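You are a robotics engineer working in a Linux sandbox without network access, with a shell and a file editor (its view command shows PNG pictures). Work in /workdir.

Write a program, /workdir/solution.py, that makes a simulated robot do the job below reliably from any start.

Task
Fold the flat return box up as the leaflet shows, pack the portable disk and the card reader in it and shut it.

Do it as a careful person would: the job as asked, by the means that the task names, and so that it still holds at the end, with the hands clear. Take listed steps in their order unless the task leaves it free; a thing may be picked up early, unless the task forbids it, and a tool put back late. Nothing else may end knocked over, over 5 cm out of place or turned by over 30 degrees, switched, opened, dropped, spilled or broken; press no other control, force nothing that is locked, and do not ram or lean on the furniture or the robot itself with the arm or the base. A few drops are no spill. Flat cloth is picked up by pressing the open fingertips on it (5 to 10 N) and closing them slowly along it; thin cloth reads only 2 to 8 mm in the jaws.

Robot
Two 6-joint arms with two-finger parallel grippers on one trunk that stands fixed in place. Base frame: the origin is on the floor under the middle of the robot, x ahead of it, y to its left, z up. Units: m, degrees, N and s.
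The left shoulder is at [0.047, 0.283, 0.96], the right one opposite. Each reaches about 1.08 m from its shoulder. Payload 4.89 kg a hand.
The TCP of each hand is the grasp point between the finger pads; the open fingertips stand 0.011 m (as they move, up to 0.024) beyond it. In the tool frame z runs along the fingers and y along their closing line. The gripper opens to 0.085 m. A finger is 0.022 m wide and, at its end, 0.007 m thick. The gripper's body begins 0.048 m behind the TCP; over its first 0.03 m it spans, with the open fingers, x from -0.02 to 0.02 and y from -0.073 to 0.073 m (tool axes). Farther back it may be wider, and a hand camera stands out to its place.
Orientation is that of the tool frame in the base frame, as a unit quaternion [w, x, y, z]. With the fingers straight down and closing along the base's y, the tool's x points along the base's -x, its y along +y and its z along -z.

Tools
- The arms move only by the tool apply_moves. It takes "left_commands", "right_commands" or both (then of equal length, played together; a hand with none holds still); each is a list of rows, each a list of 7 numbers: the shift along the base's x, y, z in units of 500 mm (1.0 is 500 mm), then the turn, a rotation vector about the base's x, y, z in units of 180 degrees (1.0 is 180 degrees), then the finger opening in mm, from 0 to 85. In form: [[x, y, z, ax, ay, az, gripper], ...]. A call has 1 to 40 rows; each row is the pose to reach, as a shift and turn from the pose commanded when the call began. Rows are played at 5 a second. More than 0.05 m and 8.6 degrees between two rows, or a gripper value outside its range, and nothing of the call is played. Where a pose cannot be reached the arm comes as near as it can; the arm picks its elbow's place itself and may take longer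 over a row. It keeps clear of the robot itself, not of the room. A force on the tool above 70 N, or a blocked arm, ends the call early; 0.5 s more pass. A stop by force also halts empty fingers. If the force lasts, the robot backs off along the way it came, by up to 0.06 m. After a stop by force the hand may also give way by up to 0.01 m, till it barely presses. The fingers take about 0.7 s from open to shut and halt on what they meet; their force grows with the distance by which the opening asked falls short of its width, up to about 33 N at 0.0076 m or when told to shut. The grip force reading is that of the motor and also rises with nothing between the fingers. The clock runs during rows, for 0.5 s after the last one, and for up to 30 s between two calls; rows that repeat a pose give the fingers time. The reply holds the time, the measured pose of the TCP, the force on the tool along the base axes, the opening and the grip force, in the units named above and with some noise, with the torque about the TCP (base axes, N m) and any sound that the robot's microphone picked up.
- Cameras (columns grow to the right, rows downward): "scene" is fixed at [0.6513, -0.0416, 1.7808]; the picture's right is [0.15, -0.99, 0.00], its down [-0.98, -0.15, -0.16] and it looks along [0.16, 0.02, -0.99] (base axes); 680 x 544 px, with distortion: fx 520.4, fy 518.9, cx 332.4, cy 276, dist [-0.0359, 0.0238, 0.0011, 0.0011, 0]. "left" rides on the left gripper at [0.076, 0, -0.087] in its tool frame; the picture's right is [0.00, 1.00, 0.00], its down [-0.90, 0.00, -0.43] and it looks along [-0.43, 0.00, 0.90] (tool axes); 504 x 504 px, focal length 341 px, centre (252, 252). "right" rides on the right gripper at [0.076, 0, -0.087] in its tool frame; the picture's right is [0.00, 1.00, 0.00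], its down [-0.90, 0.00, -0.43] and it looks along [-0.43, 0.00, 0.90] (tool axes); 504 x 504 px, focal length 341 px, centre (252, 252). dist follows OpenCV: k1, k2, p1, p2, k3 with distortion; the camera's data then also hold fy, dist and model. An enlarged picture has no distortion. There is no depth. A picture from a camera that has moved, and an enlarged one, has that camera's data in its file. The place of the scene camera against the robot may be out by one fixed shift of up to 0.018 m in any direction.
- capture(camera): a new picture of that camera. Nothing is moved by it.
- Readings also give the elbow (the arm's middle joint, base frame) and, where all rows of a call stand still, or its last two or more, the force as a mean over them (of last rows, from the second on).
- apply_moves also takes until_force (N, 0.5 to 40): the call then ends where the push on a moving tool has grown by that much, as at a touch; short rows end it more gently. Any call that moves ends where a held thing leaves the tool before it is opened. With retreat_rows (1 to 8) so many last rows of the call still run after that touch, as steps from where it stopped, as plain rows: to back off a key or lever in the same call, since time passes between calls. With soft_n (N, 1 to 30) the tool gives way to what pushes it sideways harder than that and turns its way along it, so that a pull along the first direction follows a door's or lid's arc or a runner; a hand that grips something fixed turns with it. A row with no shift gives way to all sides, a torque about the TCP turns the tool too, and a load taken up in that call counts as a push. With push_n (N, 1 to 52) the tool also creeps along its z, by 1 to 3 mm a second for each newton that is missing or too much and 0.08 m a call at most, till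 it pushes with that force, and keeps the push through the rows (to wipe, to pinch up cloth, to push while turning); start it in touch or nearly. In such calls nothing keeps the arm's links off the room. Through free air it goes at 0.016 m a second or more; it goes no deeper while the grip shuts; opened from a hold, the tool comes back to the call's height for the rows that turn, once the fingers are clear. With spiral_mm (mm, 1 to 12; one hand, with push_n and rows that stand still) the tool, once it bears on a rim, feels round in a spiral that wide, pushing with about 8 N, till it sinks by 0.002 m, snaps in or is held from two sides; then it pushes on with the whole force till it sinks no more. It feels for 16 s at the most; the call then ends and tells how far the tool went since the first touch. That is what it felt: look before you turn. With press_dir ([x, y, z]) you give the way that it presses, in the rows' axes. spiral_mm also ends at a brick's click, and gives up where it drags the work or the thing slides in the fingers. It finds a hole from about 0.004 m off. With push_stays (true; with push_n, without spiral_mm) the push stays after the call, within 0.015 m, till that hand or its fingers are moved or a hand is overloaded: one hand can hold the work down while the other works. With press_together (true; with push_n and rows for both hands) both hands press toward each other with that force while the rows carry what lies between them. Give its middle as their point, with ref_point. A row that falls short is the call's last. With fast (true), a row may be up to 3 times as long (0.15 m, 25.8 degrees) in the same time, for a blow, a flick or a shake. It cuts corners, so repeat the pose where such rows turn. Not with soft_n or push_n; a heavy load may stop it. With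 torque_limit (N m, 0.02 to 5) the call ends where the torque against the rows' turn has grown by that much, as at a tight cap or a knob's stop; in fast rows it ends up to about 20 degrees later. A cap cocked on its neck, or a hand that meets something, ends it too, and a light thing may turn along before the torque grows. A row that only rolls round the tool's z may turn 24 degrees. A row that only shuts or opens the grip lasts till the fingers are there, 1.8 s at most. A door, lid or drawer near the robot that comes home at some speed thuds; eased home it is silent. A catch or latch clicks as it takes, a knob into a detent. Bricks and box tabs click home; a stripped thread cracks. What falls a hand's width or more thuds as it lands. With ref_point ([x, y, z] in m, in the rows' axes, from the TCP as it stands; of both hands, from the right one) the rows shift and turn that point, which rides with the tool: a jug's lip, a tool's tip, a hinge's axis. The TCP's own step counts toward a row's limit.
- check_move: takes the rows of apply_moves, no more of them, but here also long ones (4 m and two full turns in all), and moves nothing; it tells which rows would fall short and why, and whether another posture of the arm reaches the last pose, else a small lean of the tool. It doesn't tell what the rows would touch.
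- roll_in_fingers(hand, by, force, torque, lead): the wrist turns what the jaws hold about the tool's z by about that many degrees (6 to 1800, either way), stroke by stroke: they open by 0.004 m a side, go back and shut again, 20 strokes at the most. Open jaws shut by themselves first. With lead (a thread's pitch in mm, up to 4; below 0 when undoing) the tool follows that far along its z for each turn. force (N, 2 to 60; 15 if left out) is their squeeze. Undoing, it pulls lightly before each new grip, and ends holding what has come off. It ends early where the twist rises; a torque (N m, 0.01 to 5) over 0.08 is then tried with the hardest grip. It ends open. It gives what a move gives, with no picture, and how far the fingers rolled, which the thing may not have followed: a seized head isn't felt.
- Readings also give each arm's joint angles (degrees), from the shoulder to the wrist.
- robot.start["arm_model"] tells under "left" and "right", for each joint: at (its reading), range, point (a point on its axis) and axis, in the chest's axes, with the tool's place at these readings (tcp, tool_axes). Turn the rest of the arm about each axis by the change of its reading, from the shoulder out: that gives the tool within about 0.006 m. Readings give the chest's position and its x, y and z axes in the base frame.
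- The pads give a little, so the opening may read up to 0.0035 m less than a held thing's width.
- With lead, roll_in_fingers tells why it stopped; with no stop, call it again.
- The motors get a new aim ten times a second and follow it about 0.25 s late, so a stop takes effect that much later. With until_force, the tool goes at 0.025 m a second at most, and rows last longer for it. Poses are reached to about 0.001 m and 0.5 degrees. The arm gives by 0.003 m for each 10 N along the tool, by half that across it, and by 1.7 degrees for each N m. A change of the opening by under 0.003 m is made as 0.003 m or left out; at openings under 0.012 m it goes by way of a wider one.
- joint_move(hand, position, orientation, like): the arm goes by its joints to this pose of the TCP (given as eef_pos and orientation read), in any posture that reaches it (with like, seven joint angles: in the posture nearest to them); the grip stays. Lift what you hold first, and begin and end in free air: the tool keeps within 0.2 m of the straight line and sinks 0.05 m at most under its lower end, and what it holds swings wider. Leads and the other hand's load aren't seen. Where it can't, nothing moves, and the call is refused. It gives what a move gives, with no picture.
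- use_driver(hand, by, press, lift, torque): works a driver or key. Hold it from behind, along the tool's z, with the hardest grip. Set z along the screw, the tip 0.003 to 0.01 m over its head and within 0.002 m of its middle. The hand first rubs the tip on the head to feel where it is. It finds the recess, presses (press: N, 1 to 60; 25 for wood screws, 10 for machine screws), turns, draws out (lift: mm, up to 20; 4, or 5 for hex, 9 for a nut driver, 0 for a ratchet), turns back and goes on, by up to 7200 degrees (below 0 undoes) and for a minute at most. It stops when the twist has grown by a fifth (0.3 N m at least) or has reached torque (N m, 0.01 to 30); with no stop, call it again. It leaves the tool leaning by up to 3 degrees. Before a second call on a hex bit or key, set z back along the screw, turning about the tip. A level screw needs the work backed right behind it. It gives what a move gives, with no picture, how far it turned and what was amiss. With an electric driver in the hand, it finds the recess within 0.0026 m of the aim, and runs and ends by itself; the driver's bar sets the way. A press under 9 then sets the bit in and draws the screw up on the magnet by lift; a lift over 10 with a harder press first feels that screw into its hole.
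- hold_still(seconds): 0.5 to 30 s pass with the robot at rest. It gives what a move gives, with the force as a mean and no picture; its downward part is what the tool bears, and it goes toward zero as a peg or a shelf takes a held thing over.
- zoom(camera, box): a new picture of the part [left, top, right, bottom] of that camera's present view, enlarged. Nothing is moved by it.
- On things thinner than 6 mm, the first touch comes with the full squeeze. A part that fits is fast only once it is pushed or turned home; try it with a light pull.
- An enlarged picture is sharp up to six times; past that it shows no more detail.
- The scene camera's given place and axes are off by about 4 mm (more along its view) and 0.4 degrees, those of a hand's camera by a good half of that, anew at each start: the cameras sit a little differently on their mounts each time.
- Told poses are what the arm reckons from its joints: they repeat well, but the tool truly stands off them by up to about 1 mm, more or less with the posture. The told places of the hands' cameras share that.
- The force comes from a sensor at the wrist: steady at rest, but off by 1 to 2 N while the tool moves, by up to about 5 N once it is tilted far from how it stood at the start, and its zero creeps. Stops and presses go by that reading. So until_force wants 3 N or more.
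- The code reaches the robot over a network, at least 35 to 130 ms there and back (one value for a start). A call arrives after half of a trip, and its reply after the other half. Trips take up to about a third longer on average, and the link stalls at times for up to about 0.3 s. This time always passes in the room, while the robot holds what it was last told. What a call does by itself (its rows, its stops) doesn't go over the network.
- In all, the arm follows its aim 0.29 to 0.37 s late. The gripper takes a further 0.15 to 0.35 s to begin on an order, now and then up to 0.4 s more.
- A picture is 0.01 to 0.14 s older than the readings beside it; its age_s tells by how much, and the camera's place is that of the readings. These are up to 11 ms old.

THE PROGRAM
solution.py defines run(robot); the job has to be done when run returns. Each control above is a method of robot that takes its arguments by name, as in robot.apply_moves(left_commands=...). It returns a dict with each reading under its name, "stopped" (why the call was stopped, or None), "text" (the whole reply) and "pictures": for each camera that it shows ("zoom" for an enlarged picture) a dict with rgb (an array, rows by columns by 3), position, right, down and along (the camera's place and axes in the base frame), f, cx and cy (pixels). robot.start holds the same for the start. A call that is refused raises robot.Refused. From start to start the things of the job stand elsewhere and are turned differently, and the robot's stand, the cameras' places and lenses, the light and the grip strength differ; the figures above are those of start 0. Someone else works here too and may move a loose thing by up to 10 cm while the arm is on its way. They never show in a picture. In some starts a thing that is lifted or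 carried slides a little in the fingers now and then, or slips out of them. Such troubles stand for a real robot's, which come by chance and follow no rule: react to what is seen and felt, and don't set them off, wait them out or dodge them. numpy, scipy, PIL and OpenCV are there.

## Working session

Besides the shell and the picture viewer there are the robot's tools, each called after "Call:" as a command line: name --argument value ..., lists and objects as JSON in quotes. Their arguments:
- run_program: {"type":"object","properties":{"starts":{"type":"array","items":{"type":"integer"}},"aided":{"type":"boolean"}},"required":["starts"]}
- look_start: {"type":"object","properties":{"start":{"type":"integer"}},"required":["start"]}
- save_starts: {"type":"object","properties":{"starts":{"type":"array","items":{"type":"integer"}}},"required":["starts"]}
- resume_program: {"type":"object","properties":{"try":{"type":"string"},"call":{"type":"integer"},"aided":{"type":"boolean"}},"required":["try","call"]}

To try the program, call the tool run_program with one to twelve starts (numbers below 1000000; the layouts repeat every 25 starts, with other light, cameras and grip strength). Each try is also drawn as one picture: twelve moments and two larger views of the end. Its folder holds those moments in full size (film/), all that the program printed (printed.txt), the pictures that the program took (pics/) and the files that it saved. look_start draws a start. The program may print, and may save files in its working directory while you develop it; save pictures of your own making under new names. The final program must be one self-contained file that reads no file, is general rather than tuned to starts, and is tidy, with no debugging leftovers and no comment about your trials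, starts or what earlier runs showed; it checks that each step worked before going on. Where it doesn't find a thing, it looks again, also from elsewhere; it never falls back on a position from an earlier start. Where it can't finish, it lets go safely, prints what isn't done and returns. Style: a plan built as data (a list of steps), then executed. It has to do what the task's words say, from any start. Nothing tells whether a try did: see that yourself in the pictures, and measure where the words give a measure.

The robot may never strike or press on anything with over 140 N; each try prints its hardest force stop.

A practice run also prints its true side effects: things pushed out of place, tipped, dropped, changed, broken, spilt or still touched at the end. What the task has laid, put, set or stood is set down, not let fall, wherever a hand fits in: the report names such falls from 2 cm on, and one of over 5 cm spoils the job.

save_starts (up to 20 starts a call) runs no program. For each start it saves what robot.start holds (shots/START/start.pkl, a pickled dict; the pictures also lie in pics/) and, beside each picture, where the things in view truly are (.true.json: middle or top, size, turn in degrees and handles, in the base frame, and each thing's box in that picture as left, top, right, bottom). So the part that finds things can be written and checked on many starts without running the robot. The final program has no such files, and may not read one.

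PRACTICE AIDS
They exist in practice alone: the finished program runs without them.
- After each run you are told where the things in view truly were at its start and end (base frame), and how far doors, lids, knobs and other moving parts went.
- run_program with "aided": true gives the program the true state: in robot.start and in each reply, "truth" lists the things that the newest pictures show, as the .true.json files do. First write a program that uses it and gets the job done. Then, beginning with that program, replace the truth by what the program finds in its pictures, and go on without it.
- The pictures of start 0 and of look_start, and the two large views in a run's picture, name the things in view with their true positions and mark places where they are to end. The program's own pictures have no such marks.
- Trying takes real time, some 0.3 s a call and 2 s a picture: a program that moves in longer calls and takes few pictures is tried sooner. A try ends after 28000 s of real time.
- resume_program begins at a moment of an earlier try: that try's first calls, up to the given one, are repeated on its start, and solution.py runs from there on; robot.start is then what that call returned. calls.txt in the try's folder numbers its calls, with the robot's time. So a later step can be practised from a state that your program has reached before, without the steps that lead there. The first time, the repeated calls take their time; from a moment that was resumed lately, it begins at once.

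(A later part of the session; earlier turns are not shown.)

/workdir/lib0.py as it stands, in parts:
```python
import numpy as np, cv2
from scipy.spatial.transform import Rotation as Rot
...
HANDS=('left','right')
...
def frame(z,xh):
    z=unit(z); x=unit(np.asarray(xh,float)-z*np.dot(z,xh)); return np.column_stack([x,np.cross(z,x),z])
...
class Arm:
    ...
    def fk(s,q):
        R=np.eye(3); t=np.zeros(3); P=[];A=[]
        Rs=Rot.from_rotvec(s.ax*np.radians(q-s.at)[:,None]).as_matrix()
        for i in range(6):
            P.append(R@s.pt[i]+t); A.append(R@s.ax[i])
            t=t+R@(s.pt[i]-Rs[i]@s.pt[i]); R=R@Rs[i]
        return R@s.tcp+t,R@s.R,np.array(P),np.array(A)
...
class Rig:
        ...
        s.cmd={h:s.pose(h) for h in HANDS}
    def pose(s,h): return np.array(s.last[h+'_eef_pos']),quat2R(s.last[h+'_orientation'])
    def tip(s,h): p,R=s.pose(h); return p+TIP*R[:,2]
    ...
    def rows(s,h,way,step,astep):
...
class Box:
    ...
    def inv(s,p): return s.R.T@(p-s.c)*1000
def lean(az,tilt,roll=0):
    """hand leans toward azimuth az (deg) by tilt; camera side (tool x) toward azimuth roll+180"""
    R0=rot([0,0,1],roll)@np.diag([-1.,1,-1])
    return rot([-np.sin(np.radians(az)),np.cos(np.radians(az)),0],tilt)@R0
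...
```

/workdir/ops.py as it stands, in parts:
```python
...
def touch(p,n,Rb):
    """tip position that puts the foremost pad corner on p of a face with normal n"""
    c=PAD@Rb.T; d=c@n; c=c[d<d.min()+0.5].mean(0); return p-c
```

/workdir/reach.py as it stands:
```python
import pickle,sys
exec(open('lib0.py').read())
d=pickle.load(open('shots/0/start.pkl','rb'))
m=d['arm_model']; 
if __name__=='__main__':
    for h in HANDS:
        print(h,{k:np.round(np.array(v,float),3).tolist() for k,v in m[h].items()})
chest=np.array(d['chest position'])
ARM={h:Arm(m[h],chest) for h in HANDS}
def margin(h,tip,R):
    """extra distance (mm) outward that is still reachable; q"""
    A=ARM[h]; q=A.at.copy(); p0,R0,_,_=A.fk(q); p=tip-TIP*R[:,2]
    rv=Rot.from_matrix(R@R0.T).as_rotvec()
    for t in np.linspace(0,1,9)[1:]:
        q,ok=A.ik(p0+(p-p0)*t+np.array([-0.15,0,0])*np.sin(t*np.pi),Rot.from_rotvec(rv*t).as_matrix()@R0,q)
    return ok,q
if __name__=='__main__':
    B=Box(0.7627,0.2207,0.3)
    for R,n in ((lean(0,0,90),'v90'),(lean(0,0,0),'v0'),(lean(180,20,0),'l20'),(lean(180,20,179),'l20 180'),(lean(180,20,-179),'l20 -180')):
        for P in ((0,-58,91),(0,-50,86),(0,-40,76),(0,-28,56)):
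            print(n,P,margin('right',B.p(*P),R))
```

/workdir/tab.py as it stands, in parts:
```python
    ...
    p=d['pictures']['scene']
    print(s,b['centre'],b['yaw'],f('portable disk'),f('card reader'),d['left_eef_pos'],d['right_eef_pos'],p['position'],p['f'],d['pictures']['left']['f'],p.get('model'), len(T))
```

View /workdir/v/m.png

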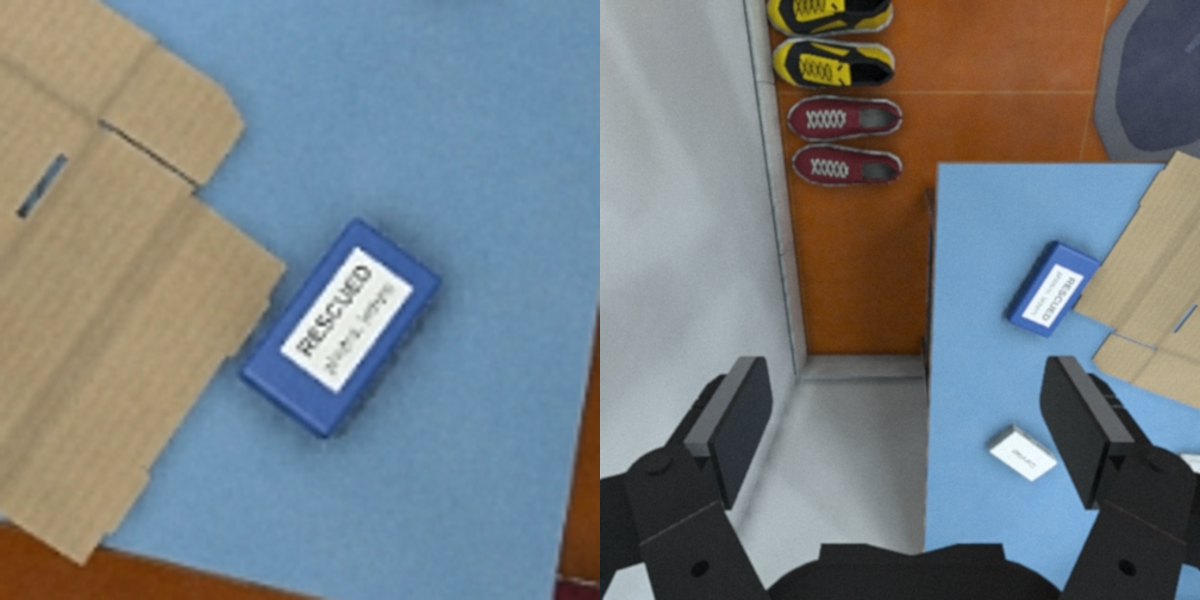

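```bash
mkdir -p /workdir/src; cd /workdir; cat > src/a_model.py <<'EOF'
"""Folds the flat return box, packs the portable disk and the card reader in it, and shuts it.

Lengths are in millimetres and angles in degrees.  The box's own frame has its origin under the
middle of the base, y toward the lid and z up.  A hand's place is that of its closed fingertips.
"""
from collections import namedtuple
from itertools import product

import cv2
import numpy as np

X, Y, UP = np.eye(3)


class Trouble(Exception):
    """A step did not have the effect that it should have had."""


def require(holds, trouble):
    if not holds:
        raise Trouble(trouble)


def vec(*parts):
    return np.array(parts, float)


def turn(axis, angle):
    return cv2.Rodrigues(np.radians(angle) * np.asarray(axis, float))[0]


def turn_of(matrix):
    """The rotation vector of a matrix, in degrees."""
    return np.degrees(Rotation.from_matrix(matrix).as_rotvec())


def heading(angle):
    return vec(np.cos(np.radians(angle)), np.sin(np.radians(angle)), 0)


def bearing(way):
    return np.degrees(np.arctan2(way[1], way[0]))


def wrap(angle, period=360):
    return (angle + period / 2) % period - period / 2


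def between(start, end, count):
    """So many even steps from start to end, the start left out."""
    return np.linspace(start, end, count + 1)[1:]


# ---------------------------------------------------------------------------------- the things

CARD = 3.0
RIM = 56.0
Panel = namedtuple('Panel', 'parent hinge out outline')


def band(*rows):
    """The outline that has these half widths at these values of y."""
    return [(x, y) for x, y in rows] + [(-x, y) for x, y in rows[::-1]]


def blank_panels():
    """Each panel as it lies flat: its parent, a point of its crease, the way out, its outline."""
    panels = {
        'base': Panel(None, None, None, band((91.5, -76.5), (91.5, 76.5))),
        'front wall': Panel('base', (0, -76.5), -Y, band((92.5, -76.5), (92.5, -129.7))),
        'ridge': Panel('front wall', (0, -129.7), -Y, band((91, -129.7), (91, -136.3))),
        'inner wall': Panel('ridge', (0, -136.3), -Y, band((89, -136.3), (86, -188.2))),
        'back wall': Panel('base', (0, 76.5), Y, band((92, 76.5), (92, 129.4))),
        'lid': Panel('back wall', (0, 129.4), Y, band((88, 129.4), (88, 274))),
        'flap': Panel('lid', (0, 272.5), Y, band((82.5, 272.5), (71, 319))),
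    }
    side = [(91.5, -74.3), (145, -74.3), (145, 74.3), (91.5, 74.3)]
    ear = [(95, 73.2), (143, 73.2), (143, 114), (133, 133), (95, 133)]
    wing = [(87, 136.5), (97, 139), (106, 144), (115, 154), (124, 168), (132.6, 186),
            (132.6, 250), (87, 266)]
    for sx, name in ((-1, 'left'), (1, 'right')):
        panels[f'{name} side'] = Panel('base', (91.5 * sx, 0), sx * X, np.multiply(side, (sx, 1)))
        panels[f'{name} wing'] = Panel('lid', (87 * sx, 200), sx * X, np.multiply(wing, (sx, 1)))
        for sy, end in ((-1, 'front'), (1, 'back')):
            panels[f'{name} {end} ear'] = Panel(f'{name} side', (120 * sx, 73.2 * sy), sy * Y,
                                                np.multiply(ear, (sx, sy)))
    return panels


class Thing:
    """Convex plates joined by creases, lying at pose = (x, y, yaw) on a floor of some height."""

    def __init__(self, name, colour, panels, thickness):
        self.name, self.colour, self.panels, self.thickness = name, colour, panels, thickness
        self.pose = None
        self.floor = 0.0
        self.angles = {part: 0.0 for part, panel in panels.items() if panel.parent}
        self.flat = {part: np.array([(x, y, z) for z in (0, thickness) for x, y in panel.outline])
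                     for part, panel in panels.items()}

    @property
    def axes(self):
        return turn(UP, self.pose[2])

    def at(self, *point):
        """A point of the thing's own frame in the base frame."""
        return vec(*self.pose[:2], self.floor) + self.axes @ np.ravel(point)

    def local(self, point):
        return self.axes.T @ (point - self.at(0, 0, 0))

    def plates(self, pose=None, floor=None, angles=()):
        """The corners of each plate in the base frame, for the present state or a varied one."""
        pose = self.pose if pose is None else pose
        angles = {**self.angles, **dict(angles)}
        frames = {None: (turn(UP, pose[2]), vec(*pose[:2], self.floor if floor is None else floor))}
        for part, panel in self.panels.items():
            axes, origin = frames[panel.parent]
            if angles.get(part):
                hinge = vec(*panel.hinge, CARD / 2)
                bent = axes @ turn((panel.out[1], -panel.out[0], 0), angles[part])
                axes, origin = bent, origin + (axes - bent) @ hinge
            frames[part] = axes, origin
        return {part: flat @ frames[part][0].T + frames[part][1] for part, flat in self.flat.items()}


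class Item(Thing):
    """A block to be packed; its length lies along its own x."""

    def __init__(self, name, colour, length, width, height):
        outline = band((length / 2, -width / 2), (length / 2, width / 2))
        super().__init__(name, colour, {'body': Panel(None, None, None, outline)}, height)
        self.length, self.width = length, width

EOF
sed -i 's/^import numpy as np$/import numpy as np\nfrom scipy.spatial.transform import Rotation/' src/a_model.py
cat > src/b_vision.py <<'EOF'

# -------------------------------------------------------------------------------------- vision

GRID = 2.5
GRID_X = np.arange(450, 1200, GRID)
GRID_Y = np.arange(-520, 720, GRID)
MOUNT_DOUBT = {'scene': vec(12, 12, 12, 0.4, 0.4, 0.4), 'left': vec(2, 2, 3, 0.3, 0.3, 0.3),
               'right': vec(2, 2, 3, 0.3, 0.3, 0.3)}
Fit = namedtuple('Fit', 'share doubt')


class View:
    """A picture sorted into colours.  `mounts` holds each camera's error: a shift and a turn."""

    def __init__(self, camera, picture, mounts):
        self.camera, self.mounts = camera, mounts
        self.position = 1000 * np.array(picture['position'])
        self.axes = np.column_stack([picture[key] for key in ('right', 'down', 'along')])
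        self.focal = vec(picture['f'], picture.get('fy', picture['f']))
        self.centre = vec(picture['cx'], picture['cy']) - 0.5
        self.dist = picture.get('dist')
        rgb = cv2.GaussianBlur(np.float32(picture['rgb']), (0, 0), 0.7) + 6
        red, green, blue = np.moveaxis(rgb, 2, 0)
        self.shape = green.shape

        # Tints are taken against the table's, which cancels the camera's colour cast.
        warm, navy, usual = np.log(red / blue), np.log(blue / green), (-0.46, 0.17)
        for spread in (0.25, 0.15, 0.1):
            near = (np.hypot(warm - usual[0], 2 * (navy - usual[1])) < spread) & (green > 70)
            if near.mean() > 0.02:
                usual = np.median(warm[near]), np.median(navy[near])
        warm, navy = warm - usual[0], navy - usual[1]
        light = np.median(green[near]) if near.any() else 130
        self.colours = {
            'table': (abs(warm) < 0.22) & (abs(navy) < 0.11) & (green > 0.35 * light),
            'card': (warm > 0.68) & (warm < 1.6) & (green > 0.2 * light),
            'white': (warm > 0.25) & (warm < 0.68) & (green > 0.85 * light),
            'navy': (navy > 0.12) & (warm < 0),
        }
        # Each of these passes through zero where a thing of that colour borders on the table.
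        self.borders = {'card': warm - 0.42, 'white': warm - 0.25, 'navy': navy - 0.12}

    def eye(self, mount=None):
        mount = self.mounts[self.camera] if mount is None else mount
        return self.position + self.axes @ mount[:3], self.axes @ turn(mount[3:], 1)

    def project(self, points, mount=None):
        position, axes = self.eye(mount)
        rays = (points - position) @ axes
        flat = rays[..., :2] / np.maximum(rays[..., 2:], 5)
        if self.dist is not None:
            k1, k2, p1, p2, k3 = self.dist
            x, y = flat[..., 0], flat[..., 1]
            r = np.minimum(x * x + y * y, 1.5)
            gain = 1 + r * (k1 + r * (k2 + r * k3))
            flat = np.stack([x * gain + 2 * p1 * x * y + p2 * (r + 2 * x * x),
                             y * gain + 2 * p2 * x * y + p1 * (r + 2 * y * y)], -1)
        return flat * self.focal + self.centre

    def cover(self, plates):
        """The pixels that these plates hide."""
        mask = np.zeros(self.shape, np.uint8)
        for corners in plates.values():
            fill_hull(mask, self.project(corners))
        return mask

    def from_above(self, image, height):
        """An image of this view as it lies on the grid at a height."""
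        grid = np.stack(np.broadcast_arrays(GRID_X[:, None], GRID_Y[None, :], height), -1)
        return sample(image, self.project(grid))


def fill_hull(mask, points):
    hull = cv2.convexHull(np.float32(np.clip(points, -8000, 8000)))
    cv2.fillConvexPoly(mask, np.int32(np.round(hull * 16)), 1, cv2.LINE_8, 4)


def sample(image, pixels):
    return cv2.remap(np.float32(image), np.float32(pixels), None, cv2.INTER_LINEAR)


def search(view, thing, yaws, allowed=None):
    """Looks for a thing's outline all over the table; gives a score of up to 1 and the pose."""
    height = thing.floor + thing.thickness / 2
    colours = view.colours
    own = colours[thing.colour] | colours['white'] if thing.colour == 'navy' else colours[thing.colour]
    ground = colours['table'] | (colours['card'] & (thing.colour != 'card'))
    own, ground, main = (view.from_above(mask, height) for mask in (own, ground, colours[thing.colour]))
    if thing.colour == 'card':
        own -= ground
    eye = view.eye()[0]
    middle = vec(800, 100) if thing.pose is None else thing.pose[:2]
    half = int((max(np.abs(flat).max() for flat in thing.flat.values()) * 1.15 + 25) / GRID)
    best = 0.0, None
    for yaw in yaws:
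        inside = np.zeros((2 * half + 1,) * 2, np.uint8)
        for corners in thing.plates(vec(*middle, yaw)).values():
            shadow = eye + (corners - eye) * ((eye[2] - height) / (eye[2] - corners[:, 2:]))
            fill_hull(inside, (shadow[:, 1::-1] - middle[::-1]) / GRID + half)
        ring = cv2.dilate(inside, np.ones((11, 11), np.uint8)) - inside

        def mean(image, mask):
            return cv2.filter2D(image, -1, np.float32(mask / mask.sum()), borderType=cv2.BORDER_CONSTANT)

        score = 0.6 * mean(own, inside) + 0.4 * mean(ground, ring)
        if thing.colour == 'navy':
            score *= np.minimum(1, mean(main, inside) / 0.2)
        if allowed is not None:
            score *= allowed
        i, j = np.unravel_index(score.argmax(), score.shape)
        if score[i, j] > best[0]:
            best = score[i, j], vec(GRID_X[i], GRID_Y[j], yaw)
    return best


def find_edges(view, thing, plates, parts, reach):
    """Pairs points of the model's outline with the border seen within `reach` mm of each.

    Gives the points as weights on the plates' corners, the border's pixels and normals, and the
    number of points that are in plain view.
    """
    corners = np.vstack(list(plates.values()))
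    weights, first = [], 0
    for part, plate in plates.items():
        if part in parts:
            hull = first + cv2.convexHull(np.float32(view.project(plate)), returnPoints=False)[:, 0]
            for i, j in zip(hull, np.roll(hull, -1)):
                count = int(np.linalg.norm(corners[j] - corners[i]) / 4)
                weights += [(i, j, (k + 0.5) / count) for k in range(1, count - 1)]
        first += len(plate)
    i, j, t = np.transpose(weights)
    blend = np.zeros((len(t), len(corners)))
    blend[np.arange(len(t)), i.astype(int)], blend[np.arange(len(t)), j.astype(int)] = 1 - t, t
    points = blend @ corners
    pixels = view.project(points)
    along = view.project(points + 0.01 * (corners[j.astype(int)] - corners[i.astype(int)])) - pixels
    normals = along[:, ::-1] * (1, -1) / np.maximum(np.linalg.norm(along, axis=1, keepdims=True), 1e-9)
    scale = view.focal[0] / np.linalg.norm(points - view.position, axis=1)

    def profile(image, offsets):
        return sample(image, pixels[:, None] + normals[:, None] * np.asarray(offsets)[..., None])

    free = ((profile(view.cover(plates), [2, 4, 7]).max(1) < 0.1)
            & (pixels > 4).all(1) & (pixels < np.subtract(view.shape[::-1], 5)).all(1))
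    offsets = np.arange(-(int(reach * scale.max()) + 5), int(reach * scale.max()) + 6)
    border, own, table = (profile(image, offsets) for image in (
        view.borders[thing.colour], view.colours[thing.colour], view.colours['table']))
    k = np.arange(4, len(offsets) - 4)
    crossing = ((border[:, k] > 0) & (border[:, k + 1] <= 0)
                & (own[:, k - 1] + own[:, k - 2] + own[:, k - 3] + own[:, k - 4] > 1.5)
                & (table[:, k + 2] + table[:, k + 3] + table[:, k + 4] > 2))
    place = offsets[k] + border[:, k] / np.maximum(border[:, k] - border[:, k + 1], 1e-6)
    place = np.where(crossing, place, 1e4)
    place = place[np.arange(len(place)), np.abs(place).argmin(1)]
    found = free & (np.abs(place) < reach * scale + 1)
    zero = len(offsets) // 2
    plain = found | (free & (table[:, zero - 4] + own[:, zero - 4] > 0.5)
                     & (table[:, zero + 4] + own[:, zero + 4] > 0.5))
    return blend[found], (pixels + normals * place[:, None])[found], normals[found], plain.sum()


def fit(views, thing, parts=None, reach=10, doubt=(20, 20, 8), floor=0, hinges=(), calibrate=False):
    """Moves the model onto the outline seen in these views.

    The pose is fitted within `doubt`, and if asked also the floor's height, the angles of some
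    creases and the cameras' mounts.  Gives the share of the outline that then matches, and the
    doubt that is left in the pose.
    """
    cameras = sorted({view.camera for view in views}) if calibrate else []
    mounts = views[0].mounts
    state = np.concatenate([thing.pose, [thing.floor], [thing.angles[hinge] for hinge in hinges]]
                           + [mounts[camera] for camera in cameras])
    spread = np.concatenate([doubt, [floor + 1e-3], [15.0] * len(hinges)]
                            + [MOUNT_DOUBT[camera] for camera in cameras])
    own = 4 + len(hinges)
    prior = np.concatenate([state[:own], np.zeros(6 * len(cameras))])

    def misses(state):
        plates = thing.plates(state[:3], state[3], zip(hinges, state[4:own]))
        corners = np.vstack(list(plates.values()))
        varied = dict(zip(cameras, state[own:].reshape(-1, 6)))
        return np.concatenate([
            ((view.project(blend @ corners, varied.get(view.camera)) - pixels) * normals).sum(1)
            for view, (blend, pixels, normals, _) in zip(views, edges)])

    for span in (reach, reach, 0.6 * reach, 0.4 * reach, 4, 3, 2.5):
        plates = thing.plates()
        edges = [find_edges(view, thing, plates, parts or plates, max(span, 2.5)) for view in views]
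        miss = misses(state)
        if len(miss) < 12:
            return Fit(0.0, np.array(doubt, float))
        slopes = np.column_stack([(misses(state + step) - miss) / 0.05 for step in 0.05 * np.eye(len(state))])
        step = np.zeros(len(state))
        for _ in range(4):
            weight = 0.25 / (1 + ((miss + slopes @ step) / (0.3 * span)) ** 2) ** 2
            stiffness = slopes.T @ (slopes * weight[:, None]) + np.diag(spread ** -2.0)
            step = np.linalg.solve(stiffness, (prior - state) / spread ** 2 - slopes.T @ (weight * miss))
        state = state + step
        thing.pose, thing.floor = state[:3], state[3]
        thing.angles.update(zip(hinges, state[4:own]))
        mounts.update(zip(cameras, state[own:].reshape(-1, 6)))
    return Fit((np.abs(misses(state)) < 2).sum() / sum(edge[3] for edge in edges),
               np.sqrt(np.diag(np.linalg.inv(stiffness))[:3]))


def fitting_angles(views, thing, hinge, angles):
    """The least and the greatest of these angles of a crease at which the outline is as seen."""
    votes = [view.colours['card'].astype(np.int8) - view.colours['table'] for view in views]
    scores = np.array([sum(vote[view.cover(thing.plates(angles={hinge: angle})) > 0].sum()
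                           for view, vote in zip(views, votes)) for angle in angles])
    good = np.asarray(angles)[scores >= scores.max() - 30 - 0.03 * np.ptp(scores)]
    return good.min(), good.max()


def front_edge(views, height):
    """The x of the table's edge that faces the robot."""
    table = np.max([view.from_above(view.colours['table'], height) for view in views], 0).sum(1)
    rise = [np.min(table[i:i + 8]) - np.max(table[i - 8:i]) for i in range(8, len(table) - 8)]
    return GRID_X[8 + int(np.argmax(rise))]

EOF
cat > tv.py <<'EOF'
import pickle,json,time,sys
exec(open('src/a_model.py').read()+open('src/b_vision.py').read())
np.set_printoptions(precision=1,suppress=True,linewidth=200)
for s in range(25):
    d=pickle.load(open(f'shots/{s}/start.pkl','rb')); T={}
    for c in ['scene','left','right']:
        for t in json.load(open(f'shots/{s}/pics/000_{c}.true.json'))['things']: T[t['name']]=t
    tr=lambda n: vec(T[n]['centre'][0]*1000,T[n]['centre'][1]*1000,T[n]['yaw'])
    mounts={c:np.zeros(6) for c in MOUNT_DOUBT}; t0=time.time()
    V={c:View(c,d['pictures'][c],mounts) for c in mounts}
    box=Thing('box','card',blank_panels(),CARD); box.floor=740
    sc,box.pose=search(V['scene'],box,range(-180,180,5)); t1=time.time()
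    f=fit([V['scene']],box,reach=20,floor=30)
    e=box.pose-tr('flat return box'); e[2]=wrap(e[2])
    line=f"{s:2d} {sc:.2f} {f.share:.2f} {e} z{box.floor-740:.0f} "
    f=fit(list(V.values()),box,reach=25,floor=30,calibrate=True)
    e=box.pose-tr('flat return box'); e[2]=wrap(e[2])
    line+=f"| {f.share:.2f} {e} z{box.floor-740:.1f} edge {front_edge(list(V.values()),box.floor):.0f}"; t2=time.time()
    for it in (Item('portable disk','navy',96,52,16),Item('card reader','white',80,44,17)):
        it.floor=box.floor
        for c in ('scene','right'):
            sc,it.pose=search(V[c],it,range(0,180,10))
            f=fit([V[c]],it,reach=8)
            e=it.pose-tr(it.name); e[2]=wrap(e[2],180)
            line+=f" | {sc:.2f} {f.share:.2f} {e.round().astype(int)}"
    print(line)
print(t1-t0,t2-t1,time.time()-t2)
EOF
python3 tv.py
```

```text
 0 0.91 0.99 [6.  2.8 0.5] z7 | 0.95 [1.5 2.  0.3] z-1.1 edge 650 | 0.91 1.00 [ 2  2 -1] | 0.90 0.72 [ 2  1 -1] | 0.93 1.00 [3 2 1] | 0.71 0.00 [197  44 -18]
 1 0.80 0.95 [ 8.2 -1.5 -0.4] z13 | 0.96 [ 1.6  1.3 -0.1] z-1.4 edge 650 | 0.88 1.00 [1 0 0] | 0.87 0.67 [ 3  1 -1] | 0.93 1.00 [1 1 0] | 0.85 1.00 [ 0  0 -1]
 2 0.84 1.00 [6.  2.8 0.1] z7 | 0.98 [ 1.2 -1.1  0.1] z3.1 edge 600 | 0.91 1.00 [ 0 -2  0] | 0.88 0.73 [ 0 -1 -4] | 0.92 1.00 [ 0 -2  0] | 0.90 0.98 [ 1 -3  0]
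 3 0.92 1.00 [-3.5 -5.9 -0.5] z-1 | 0.97 [ 1.3  0.6 -0.2] z-1.9 edge 600 | 0.88 1.00 [0 0 0] | 0.90 1.00 [1 0 0] | 0.96 1.00 [ 1 -1  0] | 0.92 1.00 [ 2 -2  0]
 4 0.85 0.98 [ 4.6 -7.3 -0.1] z9 | 0.97 [ 5.2  0.3 -0.2] z1.9 edge 650 | 0.91 1.00 [4 0 0] | 0.88 0.87 [ 2 -1  2] | 0.92 1.00 [ 5 -2  0] | 0.84 1.00 [-2 -2 -1]
 5 0.91 1.00 [-6.9  2.7 -0.1] z3 | 1.00 [-0.2  2.3  0.1] z0.6 edge 598 | 0.88 1.00 [0 1 1] | 0.91 0.68 [1 1 1] | 0.92 1.00 [2 1 1] | 0.81 1.00 [0 1 1]
 6 0.77 0.97 [ 7.2 -5.1  0.6] z3 | 0.93 [ 2.5 -0.3  0.4] z-2.7 edge 600 | 0.90 1.00 [ 2 -1 -1] | 0.89 0.65 [ 3 -2 -1] | 0.93 1.00 [ 2 -2  0] | 0.72 0.45 [304  33 -62]
 7 0.95 1.00 [-3.3 -7.8  0.3] z-4 | 0.97 [3.4 0.8 0.3] z-1.5 edge 650 | 0.93 1.00 [4 0 0] | 0.89 0.61 [5 0 1] | 0.95 1.00 [ 4  0 -1] | 0.87 0.70 [ 1 -1 -1]
 8 0.87 0.99 [8.1 0.9 0.1] z-2 | 0.95 [1.9 1.9 0.1] z-3.1 edge 650 | 0.90 1.00 [1 0 0] | 0.89 0.67 [ 4 -2  0] | 0.93 1.00 [2 0 0] | 0.86 0.93 [ 3 -1  0]
 9 0.89 1.00 [-1.1 -6.9  0. ] z5 | 0.98 [3.1 3.1 0.2] z-0.6 edge 650 | 0.91 1.00 [4 2 0] | 0.91 0.94 [3 1 0] | 0.93 1.00 [3 3 0] | 0.68 0.48 [ 9 -6  0]
10 0.89 1.00 [ 0.2 -6.1 -0.1] z8 | 0.98 [ 4.1  2.5 -0. ] z-0.8 edge 602 | 0.91 1.00 [ 3  2 -1] | 0.91 1.00 [ 2  0 -1] | 0.94 1.00 [4 2 0] | 0.87 1.00 [3 1 0]
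11 0.88 1.00 [-6.   0.1  0.1] z8 | 0.95 [2.7 0.8 0.1] z-0.7 edge 602 | 0.87 1.00 [3 0 0] | 0.90 0.68 [4 0 0] | 0.95 1.00 [3 0 0] | 0.88 1.00 [ 3 -1 -2]
12 0.87 1.00 [1.3 0.9 0.3] z7 | 1.00 [3.  1.5 0.3] z-5.6 edge 600 | 0.85 1.00 [ 4 -1  1] | 0.90 1.00 [ 4 -2  1] | 0.91 1.00 [5 1 1] | 0.89 1.00 [ 5 -1  0]
13 0.93 1.00 [ 6.6 -0.5  0.2] z-1 | 0.97 [1.9 1.9 0.1] z-5.5 edge 600 | 0.92 1.00 [ 2  2 -1] | 0.78 0.65 [3 2 1] | 0.91 1.00 [2 1 0] | 0.79 1.00 [ 1 -1  0]
14 0.89 1.00 [-0.5  5.1  0.4] z15 | 0.97 [0.8 1.7 0.5] z-2.4 edge 600 | 0.89 1.00 [1 1 0] | 0.89 0.50 [ 3 -1  0] | 0.93 1.00 [3 1 0] | 0.80 0.97 [3 0 0]
15 0.88 0.99 [ 0.4 -4.6 -0.2] z11 | 0.94 [ 2.   0.5 -0.1] z1.0 edge 600 | 0.90 1.00 [ 1  0 -1] | 0.91 0.82 [ 2  2 -2] | 0.93 1.00 [ 3 -2 -1] | 0.88 1.00 [ 1  1 -2]
16 0.92 1.00 [-8.5  2.8 -0.5] z10 | 0.96 [-2.7  0.6 -0.3] z3.1 edge 648 | 0.92 1.00 [-3 -1  0] | 0.92 0.84 [-1 -1 -2] | 0.92 1.00 [-2  0  0] | 0.83 0.95 [-2 -3  0]
17 0.76 0.97 [-10.2  -1.    0.3] z10 | 0.97 [3.6 1.2 0.4] z2.1 edge 650 | 0.92 1.00 [5 0 0] | 0.91 0.97 [ 5 -1  1] | 0.93 1.00 [5 1 0] | 0.84 1.00 [ 5  0 -1]
18 0.92 0.99 [-5.5 -2.8  0. ] z4 | 0.97 [ 3.8 -1.  -0.1] z0.4 edge 602 | 0.92 1.00 [ 5 -2  2] | 0.36 0.00 [ 47 -42  79] | 0.94 1.00 [ 5 -2  0] | 0.76 0.97 [ 3 -3  0]
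19 0.84 1.00 [-3.9 -0.6 -0.4] z8 | 0.97 [ 1.5 -1.1 -0.4] z0.8 edge 600 | 0.88 1.00 [ 1 -1  0] | 0.89 1.00 [ 2 -2  0] | 0.94 1.00 [ 2 -1  1] | 0.86 1.00 [ 2 -2  0]
20 0.92 1.00 [ 2.8  4.  -0.7] z7 | 0.99 [ 3.1  1.6 -0.4] z-2.4 edge 602 | 0.84 1.00 [3 3 0] | 0.83 0.94 [2 3 0] | 0.89 0.98 [3 1 0] | 0.81 1.00 [2 0 1]
21 0.86 0.97 [-1.4  5.   0. ] z-2 | 0.98 [ 2.9  0.1 -0.2] z-1.8 edge 602 | 0.91 1.00 [4 0 2] | 0.91 1.00 [ 5 -1  0] | 0.92 1.00 [5 1 0] | 0.85 1.00 [ 4 -2 -1]
22 0.84 0.96 [-9.   2.   0.4] z6 | 0.89 [3.2 1.6 0.3] z-2.6 edge 652 | 0.91 1.00 [3 1 0] | 0.91 0.83 [5 2 0] | 0.94 1.00 [4 0 0] | 0.77 0.55 [255 -53 -74]
23 0.86 0.99 [-2.2 -5.8  0.1] z4 | 0.98 [ 0.8 -0.1  0.3] z-0.7 edge 600 | 0.90 0.84 [ 3 -3  0] | 0.88 0.81 [ 2  1 -1] | 0.78 0.53 [  6 567 -26] | 0.57 0.00 [ -64 -205   76]
24 0.85 0.97 [-3.7  4.1 -0. ] z13 | 0.92 [0.3 0.8 0.1] z2.5 edge 650 | 0.90 1.00 [1 0 0] | 0.59 0.00 [-66 -14  40] | 0.93 1.00 [1 0 0] | 0.88 1.00 [ 0 -1  0]
5.172436475753784 0.7862658500671387 4.022191524505615
```

```bash
cd /workdir; cat > tv2.py <<'EOF'
import pickle,json,time,sys
from PIL import Image
exec(open('src/a_model.py').read()+open('src/b_vision.py').read())
np.set_printoptions(precision=1,suppress=True,linewidth=200)
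out=[]
for s,n in ((0,0),(7,0),(14,0),(2,0),(7,1),(9,1)):
    d=pickle.load(open(f'shots/{s}/start.pkl','rb')); T={}
    for c in ['scene','left','right']:
        for t in json.load(open(f'shots/{s}/pics/000_{c}.true.json'))['things']: T[t['name']]=t
    tr=lambda n: vec(T[n]['centre'][0]*1000,T[n]['centre'][1]*1000,T[n]['yaw'])
    mounts={c:np.zeros(6) for c in MOUNT_DOUBT}
    V=View('right',d['pictures']['right'],mounts)
    it=(Item('portable disk','navy',96,52,16),Item('card reader','white',80,44,17))[n]; it.floor=740; it.pose=tr(it.name)
    f=fit([V],it,reach=8); pl=it.plates(); b,px,nn,pl_n=find_edges(V,it,pl,pl,5)
    c=V.project(it.at(0,0,8)).astype(int); x0,y0=max(0,c[0]-70),max(0,c[1]-70)
    im=d['pictures']['right']['rgb'].copy()
    cl=np.dstack([V.colours['card']*255+V.colours['white']*255,V.colours['table']*160+V.colours['white']*255,V.colours['navy']*255+V.colours['white']*255]).astype(np.uint8)
    col=[]
    for I in (im,cl):
        I=cv2.resize(np.pad(I,((0,140),(0,140),(0,0)))[y0:y0+140,x0:x0+140],None,fx=2.2,fy=2.2,interpolation=cv2.INTER_NEAREST)
        q=lambda p: tuple(((p-(x0,y0)+.5)*2.2).astype(int).tolist())
        for p in px: cv2.circle(I,q(p),1,(255,0,0),-1)
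        for p in V.project(pl['body']): cv2.circle(I,q(p),2,(255,255,0),-1)
        col.append(I)
    out.append(np.vstack(col)); print(s,f)
Image.fromarray(np.hstack(out)).save('v/m.png')
EOF
python3 tv2.py
```

```text
0 Fit(share=np.float64(0.6666666666666666), doubt=array([0.5, 0.6, 1.1]))
7 Fit(share=np.float64(0.7164179104477612), doubt=array([1. , 0.8, 1.5]))
14 Fit(share=np.float64(0.6714285714285714), doubt=array([0.6, 0.8, 1. ]))
2 Fit(share=np.float64(0.6617647058823529), doubt=array([0.7, 0.7, 1.4]))
7 Fit(share=np.float64(0.7272727272727273), doubt=array([1. , 1. , 2.4]))
9 Fit(share=np.float64(1.0), doubt=array([0.8, 0.9, 2.6]))
```

View /workdir/v/m.png

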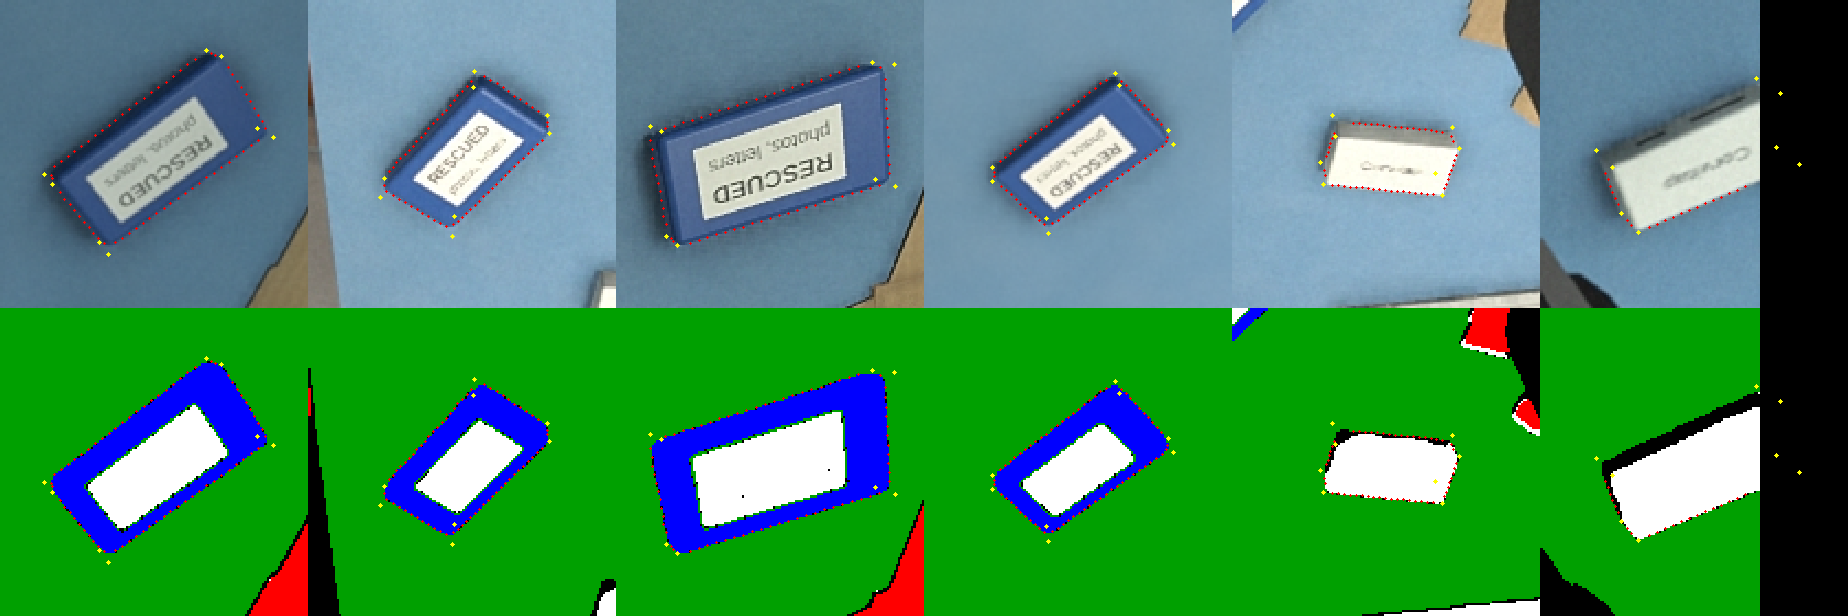

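```bash
cd /workdir; cat > chk.py <<'EOF'
exec(open('reach.py').read().replace("__name__=='__main__'","False"))
np.set_printoptions(precision=3)
for h in HANDS:
    A=ARM[h]; p,R,P,ax=A.fk(A.at); print(h,A.at,A.rng.tolist()); print(P,'\n',ax,p)
np.set_printoptions(precision=0)
for h,t in (('left',[.76,.22,.76]),('right',[.76,0,.76])):
    for r in (0,60,-60): print(h,r,margin(h,np.array(t),lean(0,0,r)))
print(d.keys())
for s in (3,9,20):
    e=pickle.load(open(f'shots/{s}/start.pkl','rb')); print(e['chest position'],e['chest axes'],e['left_eef_pos'],e['left_orientation'],e['right_eef_pos'],e['right_orientation'])
E=[pickle.load(open(f'shots/{s}/start.pkl','rb')) for s in range(25)]
np.set_printoptions(precision=2)
for h in HANDS: print(np.min([e[h+'_eef_pos'] for e in E],0),np.max([e[h+'_eef_pos'] for e in E],0),{tuple(np.round(e[h+'_orientation'],2)) for e in E})
EOF
python3 chk.py
```

```text
left [  5.31  15.01  87.37 102.38  90.     5.32] [[-170.0, 170.0], [-95.0, 112.0], [2.0, 164.0], [-66.0, 273.0], [-170.0, 170.0], [-175.0, 175.0]]
[[0.06  0.42  0.96 ]
 [0.047 0.283 0.96 ]
 [0.169 0.403 1.371]
 [0.55  0.367 1.287]
 [0.538 0.241 1.287]
 [0.638 0.232 1.187]] 
 [[ 0.     0.    -1.   ]
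 [ 0.093  0.996  0.   ]
 [ 0.093  0.996  0.   ]
 [-0.093 -0.996  0.   ]
 [ 0.996 -0.093  0.   ]
 [ 0.     0.     1.   ]] [0.638 0.232 1.045]
right [ -1.41  20.76  81.52 102.28  90.01  -1.43] [[-170.0, 170.0], [-95.0, 112.0], [2.0, 164.0], [-66.0, 273.0], [-170.0, 170.0], [-175.0, 175.0]]
[[ 0.06  -0.42   0.96 ]
 [ 0.064 -0.282  0.96 ]
 [ 0.211 -0.417  1.358]
 [ 0.594 -0.426  1.274]
 [ 0.597 -0.299  1.274]
 [ 0.697 -0.302  1.174]] 
 [[ 0.     0.     1.   ]
 [ 0.025  1.     0.   ]
 [ 0.025  1.     0.   ]
 [-0.025 -1.     0.   ]
 [-1.     0.025  0.   ]
 [ 0.    -0.    -1.   ]] [ 0.697 -0.302  1.032]
left 0 (True, array([  5.,  45.,  82., 127.,  90.,   5.]))
left 60 (True, array([  5.,  45.,  82., 127.,  90.,  65.]))
left -60 (True, array([  5.,  45.,  82., 127.,  90., -55.]))
right 0 (True, array([ 22.,  56.,  60., 116.,  90.,  22.]))
right 60 (True, array([ 22.,  56.,  60., 116.,  90., -38.]))
right -60 (True, array([ 22.,  56.,  60., 116.,  90.,  82.]))
dict_keys(['stopped', 'text', 'clock', 'left_eef_pos', 'left_orientation', 'left_contact_force', 'left_ft_torque', 'left_finger_gap', 'left_finger_force', 'left_joint angles', 'left_elbow', 'right_eef_pos', 'right_orientation', 'right_contact_force', 'right_ft_torque', 'right_finger_gap', 'right_finger_force', 'right_joint angles', 'right_elbow', 'chest position', 'chest axes', 'pictures', 'arm_model'])
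[0.0, -0.0001, 0.96] [[1.0, -0.0004, 0.0], [0.0004, 1.0, 0.0], [0.0, 0.0, 1.0]] [0.6145, 0.2247, 1.0465] [0.0, 0.0, 1.0, 0.0] [0.6634, -0.2448, 1.0768] [0.0, 0.001, 1.0, 0.0]
[-0.0, 0.0, 0.9601] [[1.0, -0.0004, 0.0], [0.0004, 1.0, 0.0], [0.0, 0.0, 1.0]] [0.5577, 0.3409, 0.9863] [0.001, 0.0, 1.0, 0.0] [0.7076, -0.2851, 0.9906] [0.001, 0.0, 1.0, 0.0]
[-0.0001, -0.0, 0.96] [[1.0, -0.0004, 0.0], [0.0004, 1.0, 0.0], [0.0, 0.0, 1.0]] [0.5936, 0.2048, 1.082] [0.001, 0.002, 1.0, 0.001] [0.5173, -0.2169, 1.0304] [0.001, 0.0, 1.0, 0.0]
[0.41 0.11 0.98] [0.71 0.58 1.08] {(np.float64(0.0), np.float64(0.0), np.float64(1.0), np.float64(0.0))}
[ 0.5  -0.36  0.98] [ 0.71 -0.11  1.08] {(np.float64(0.0), np.float64(0.0), np.float64(1.0), np.float64(0.0))}
```

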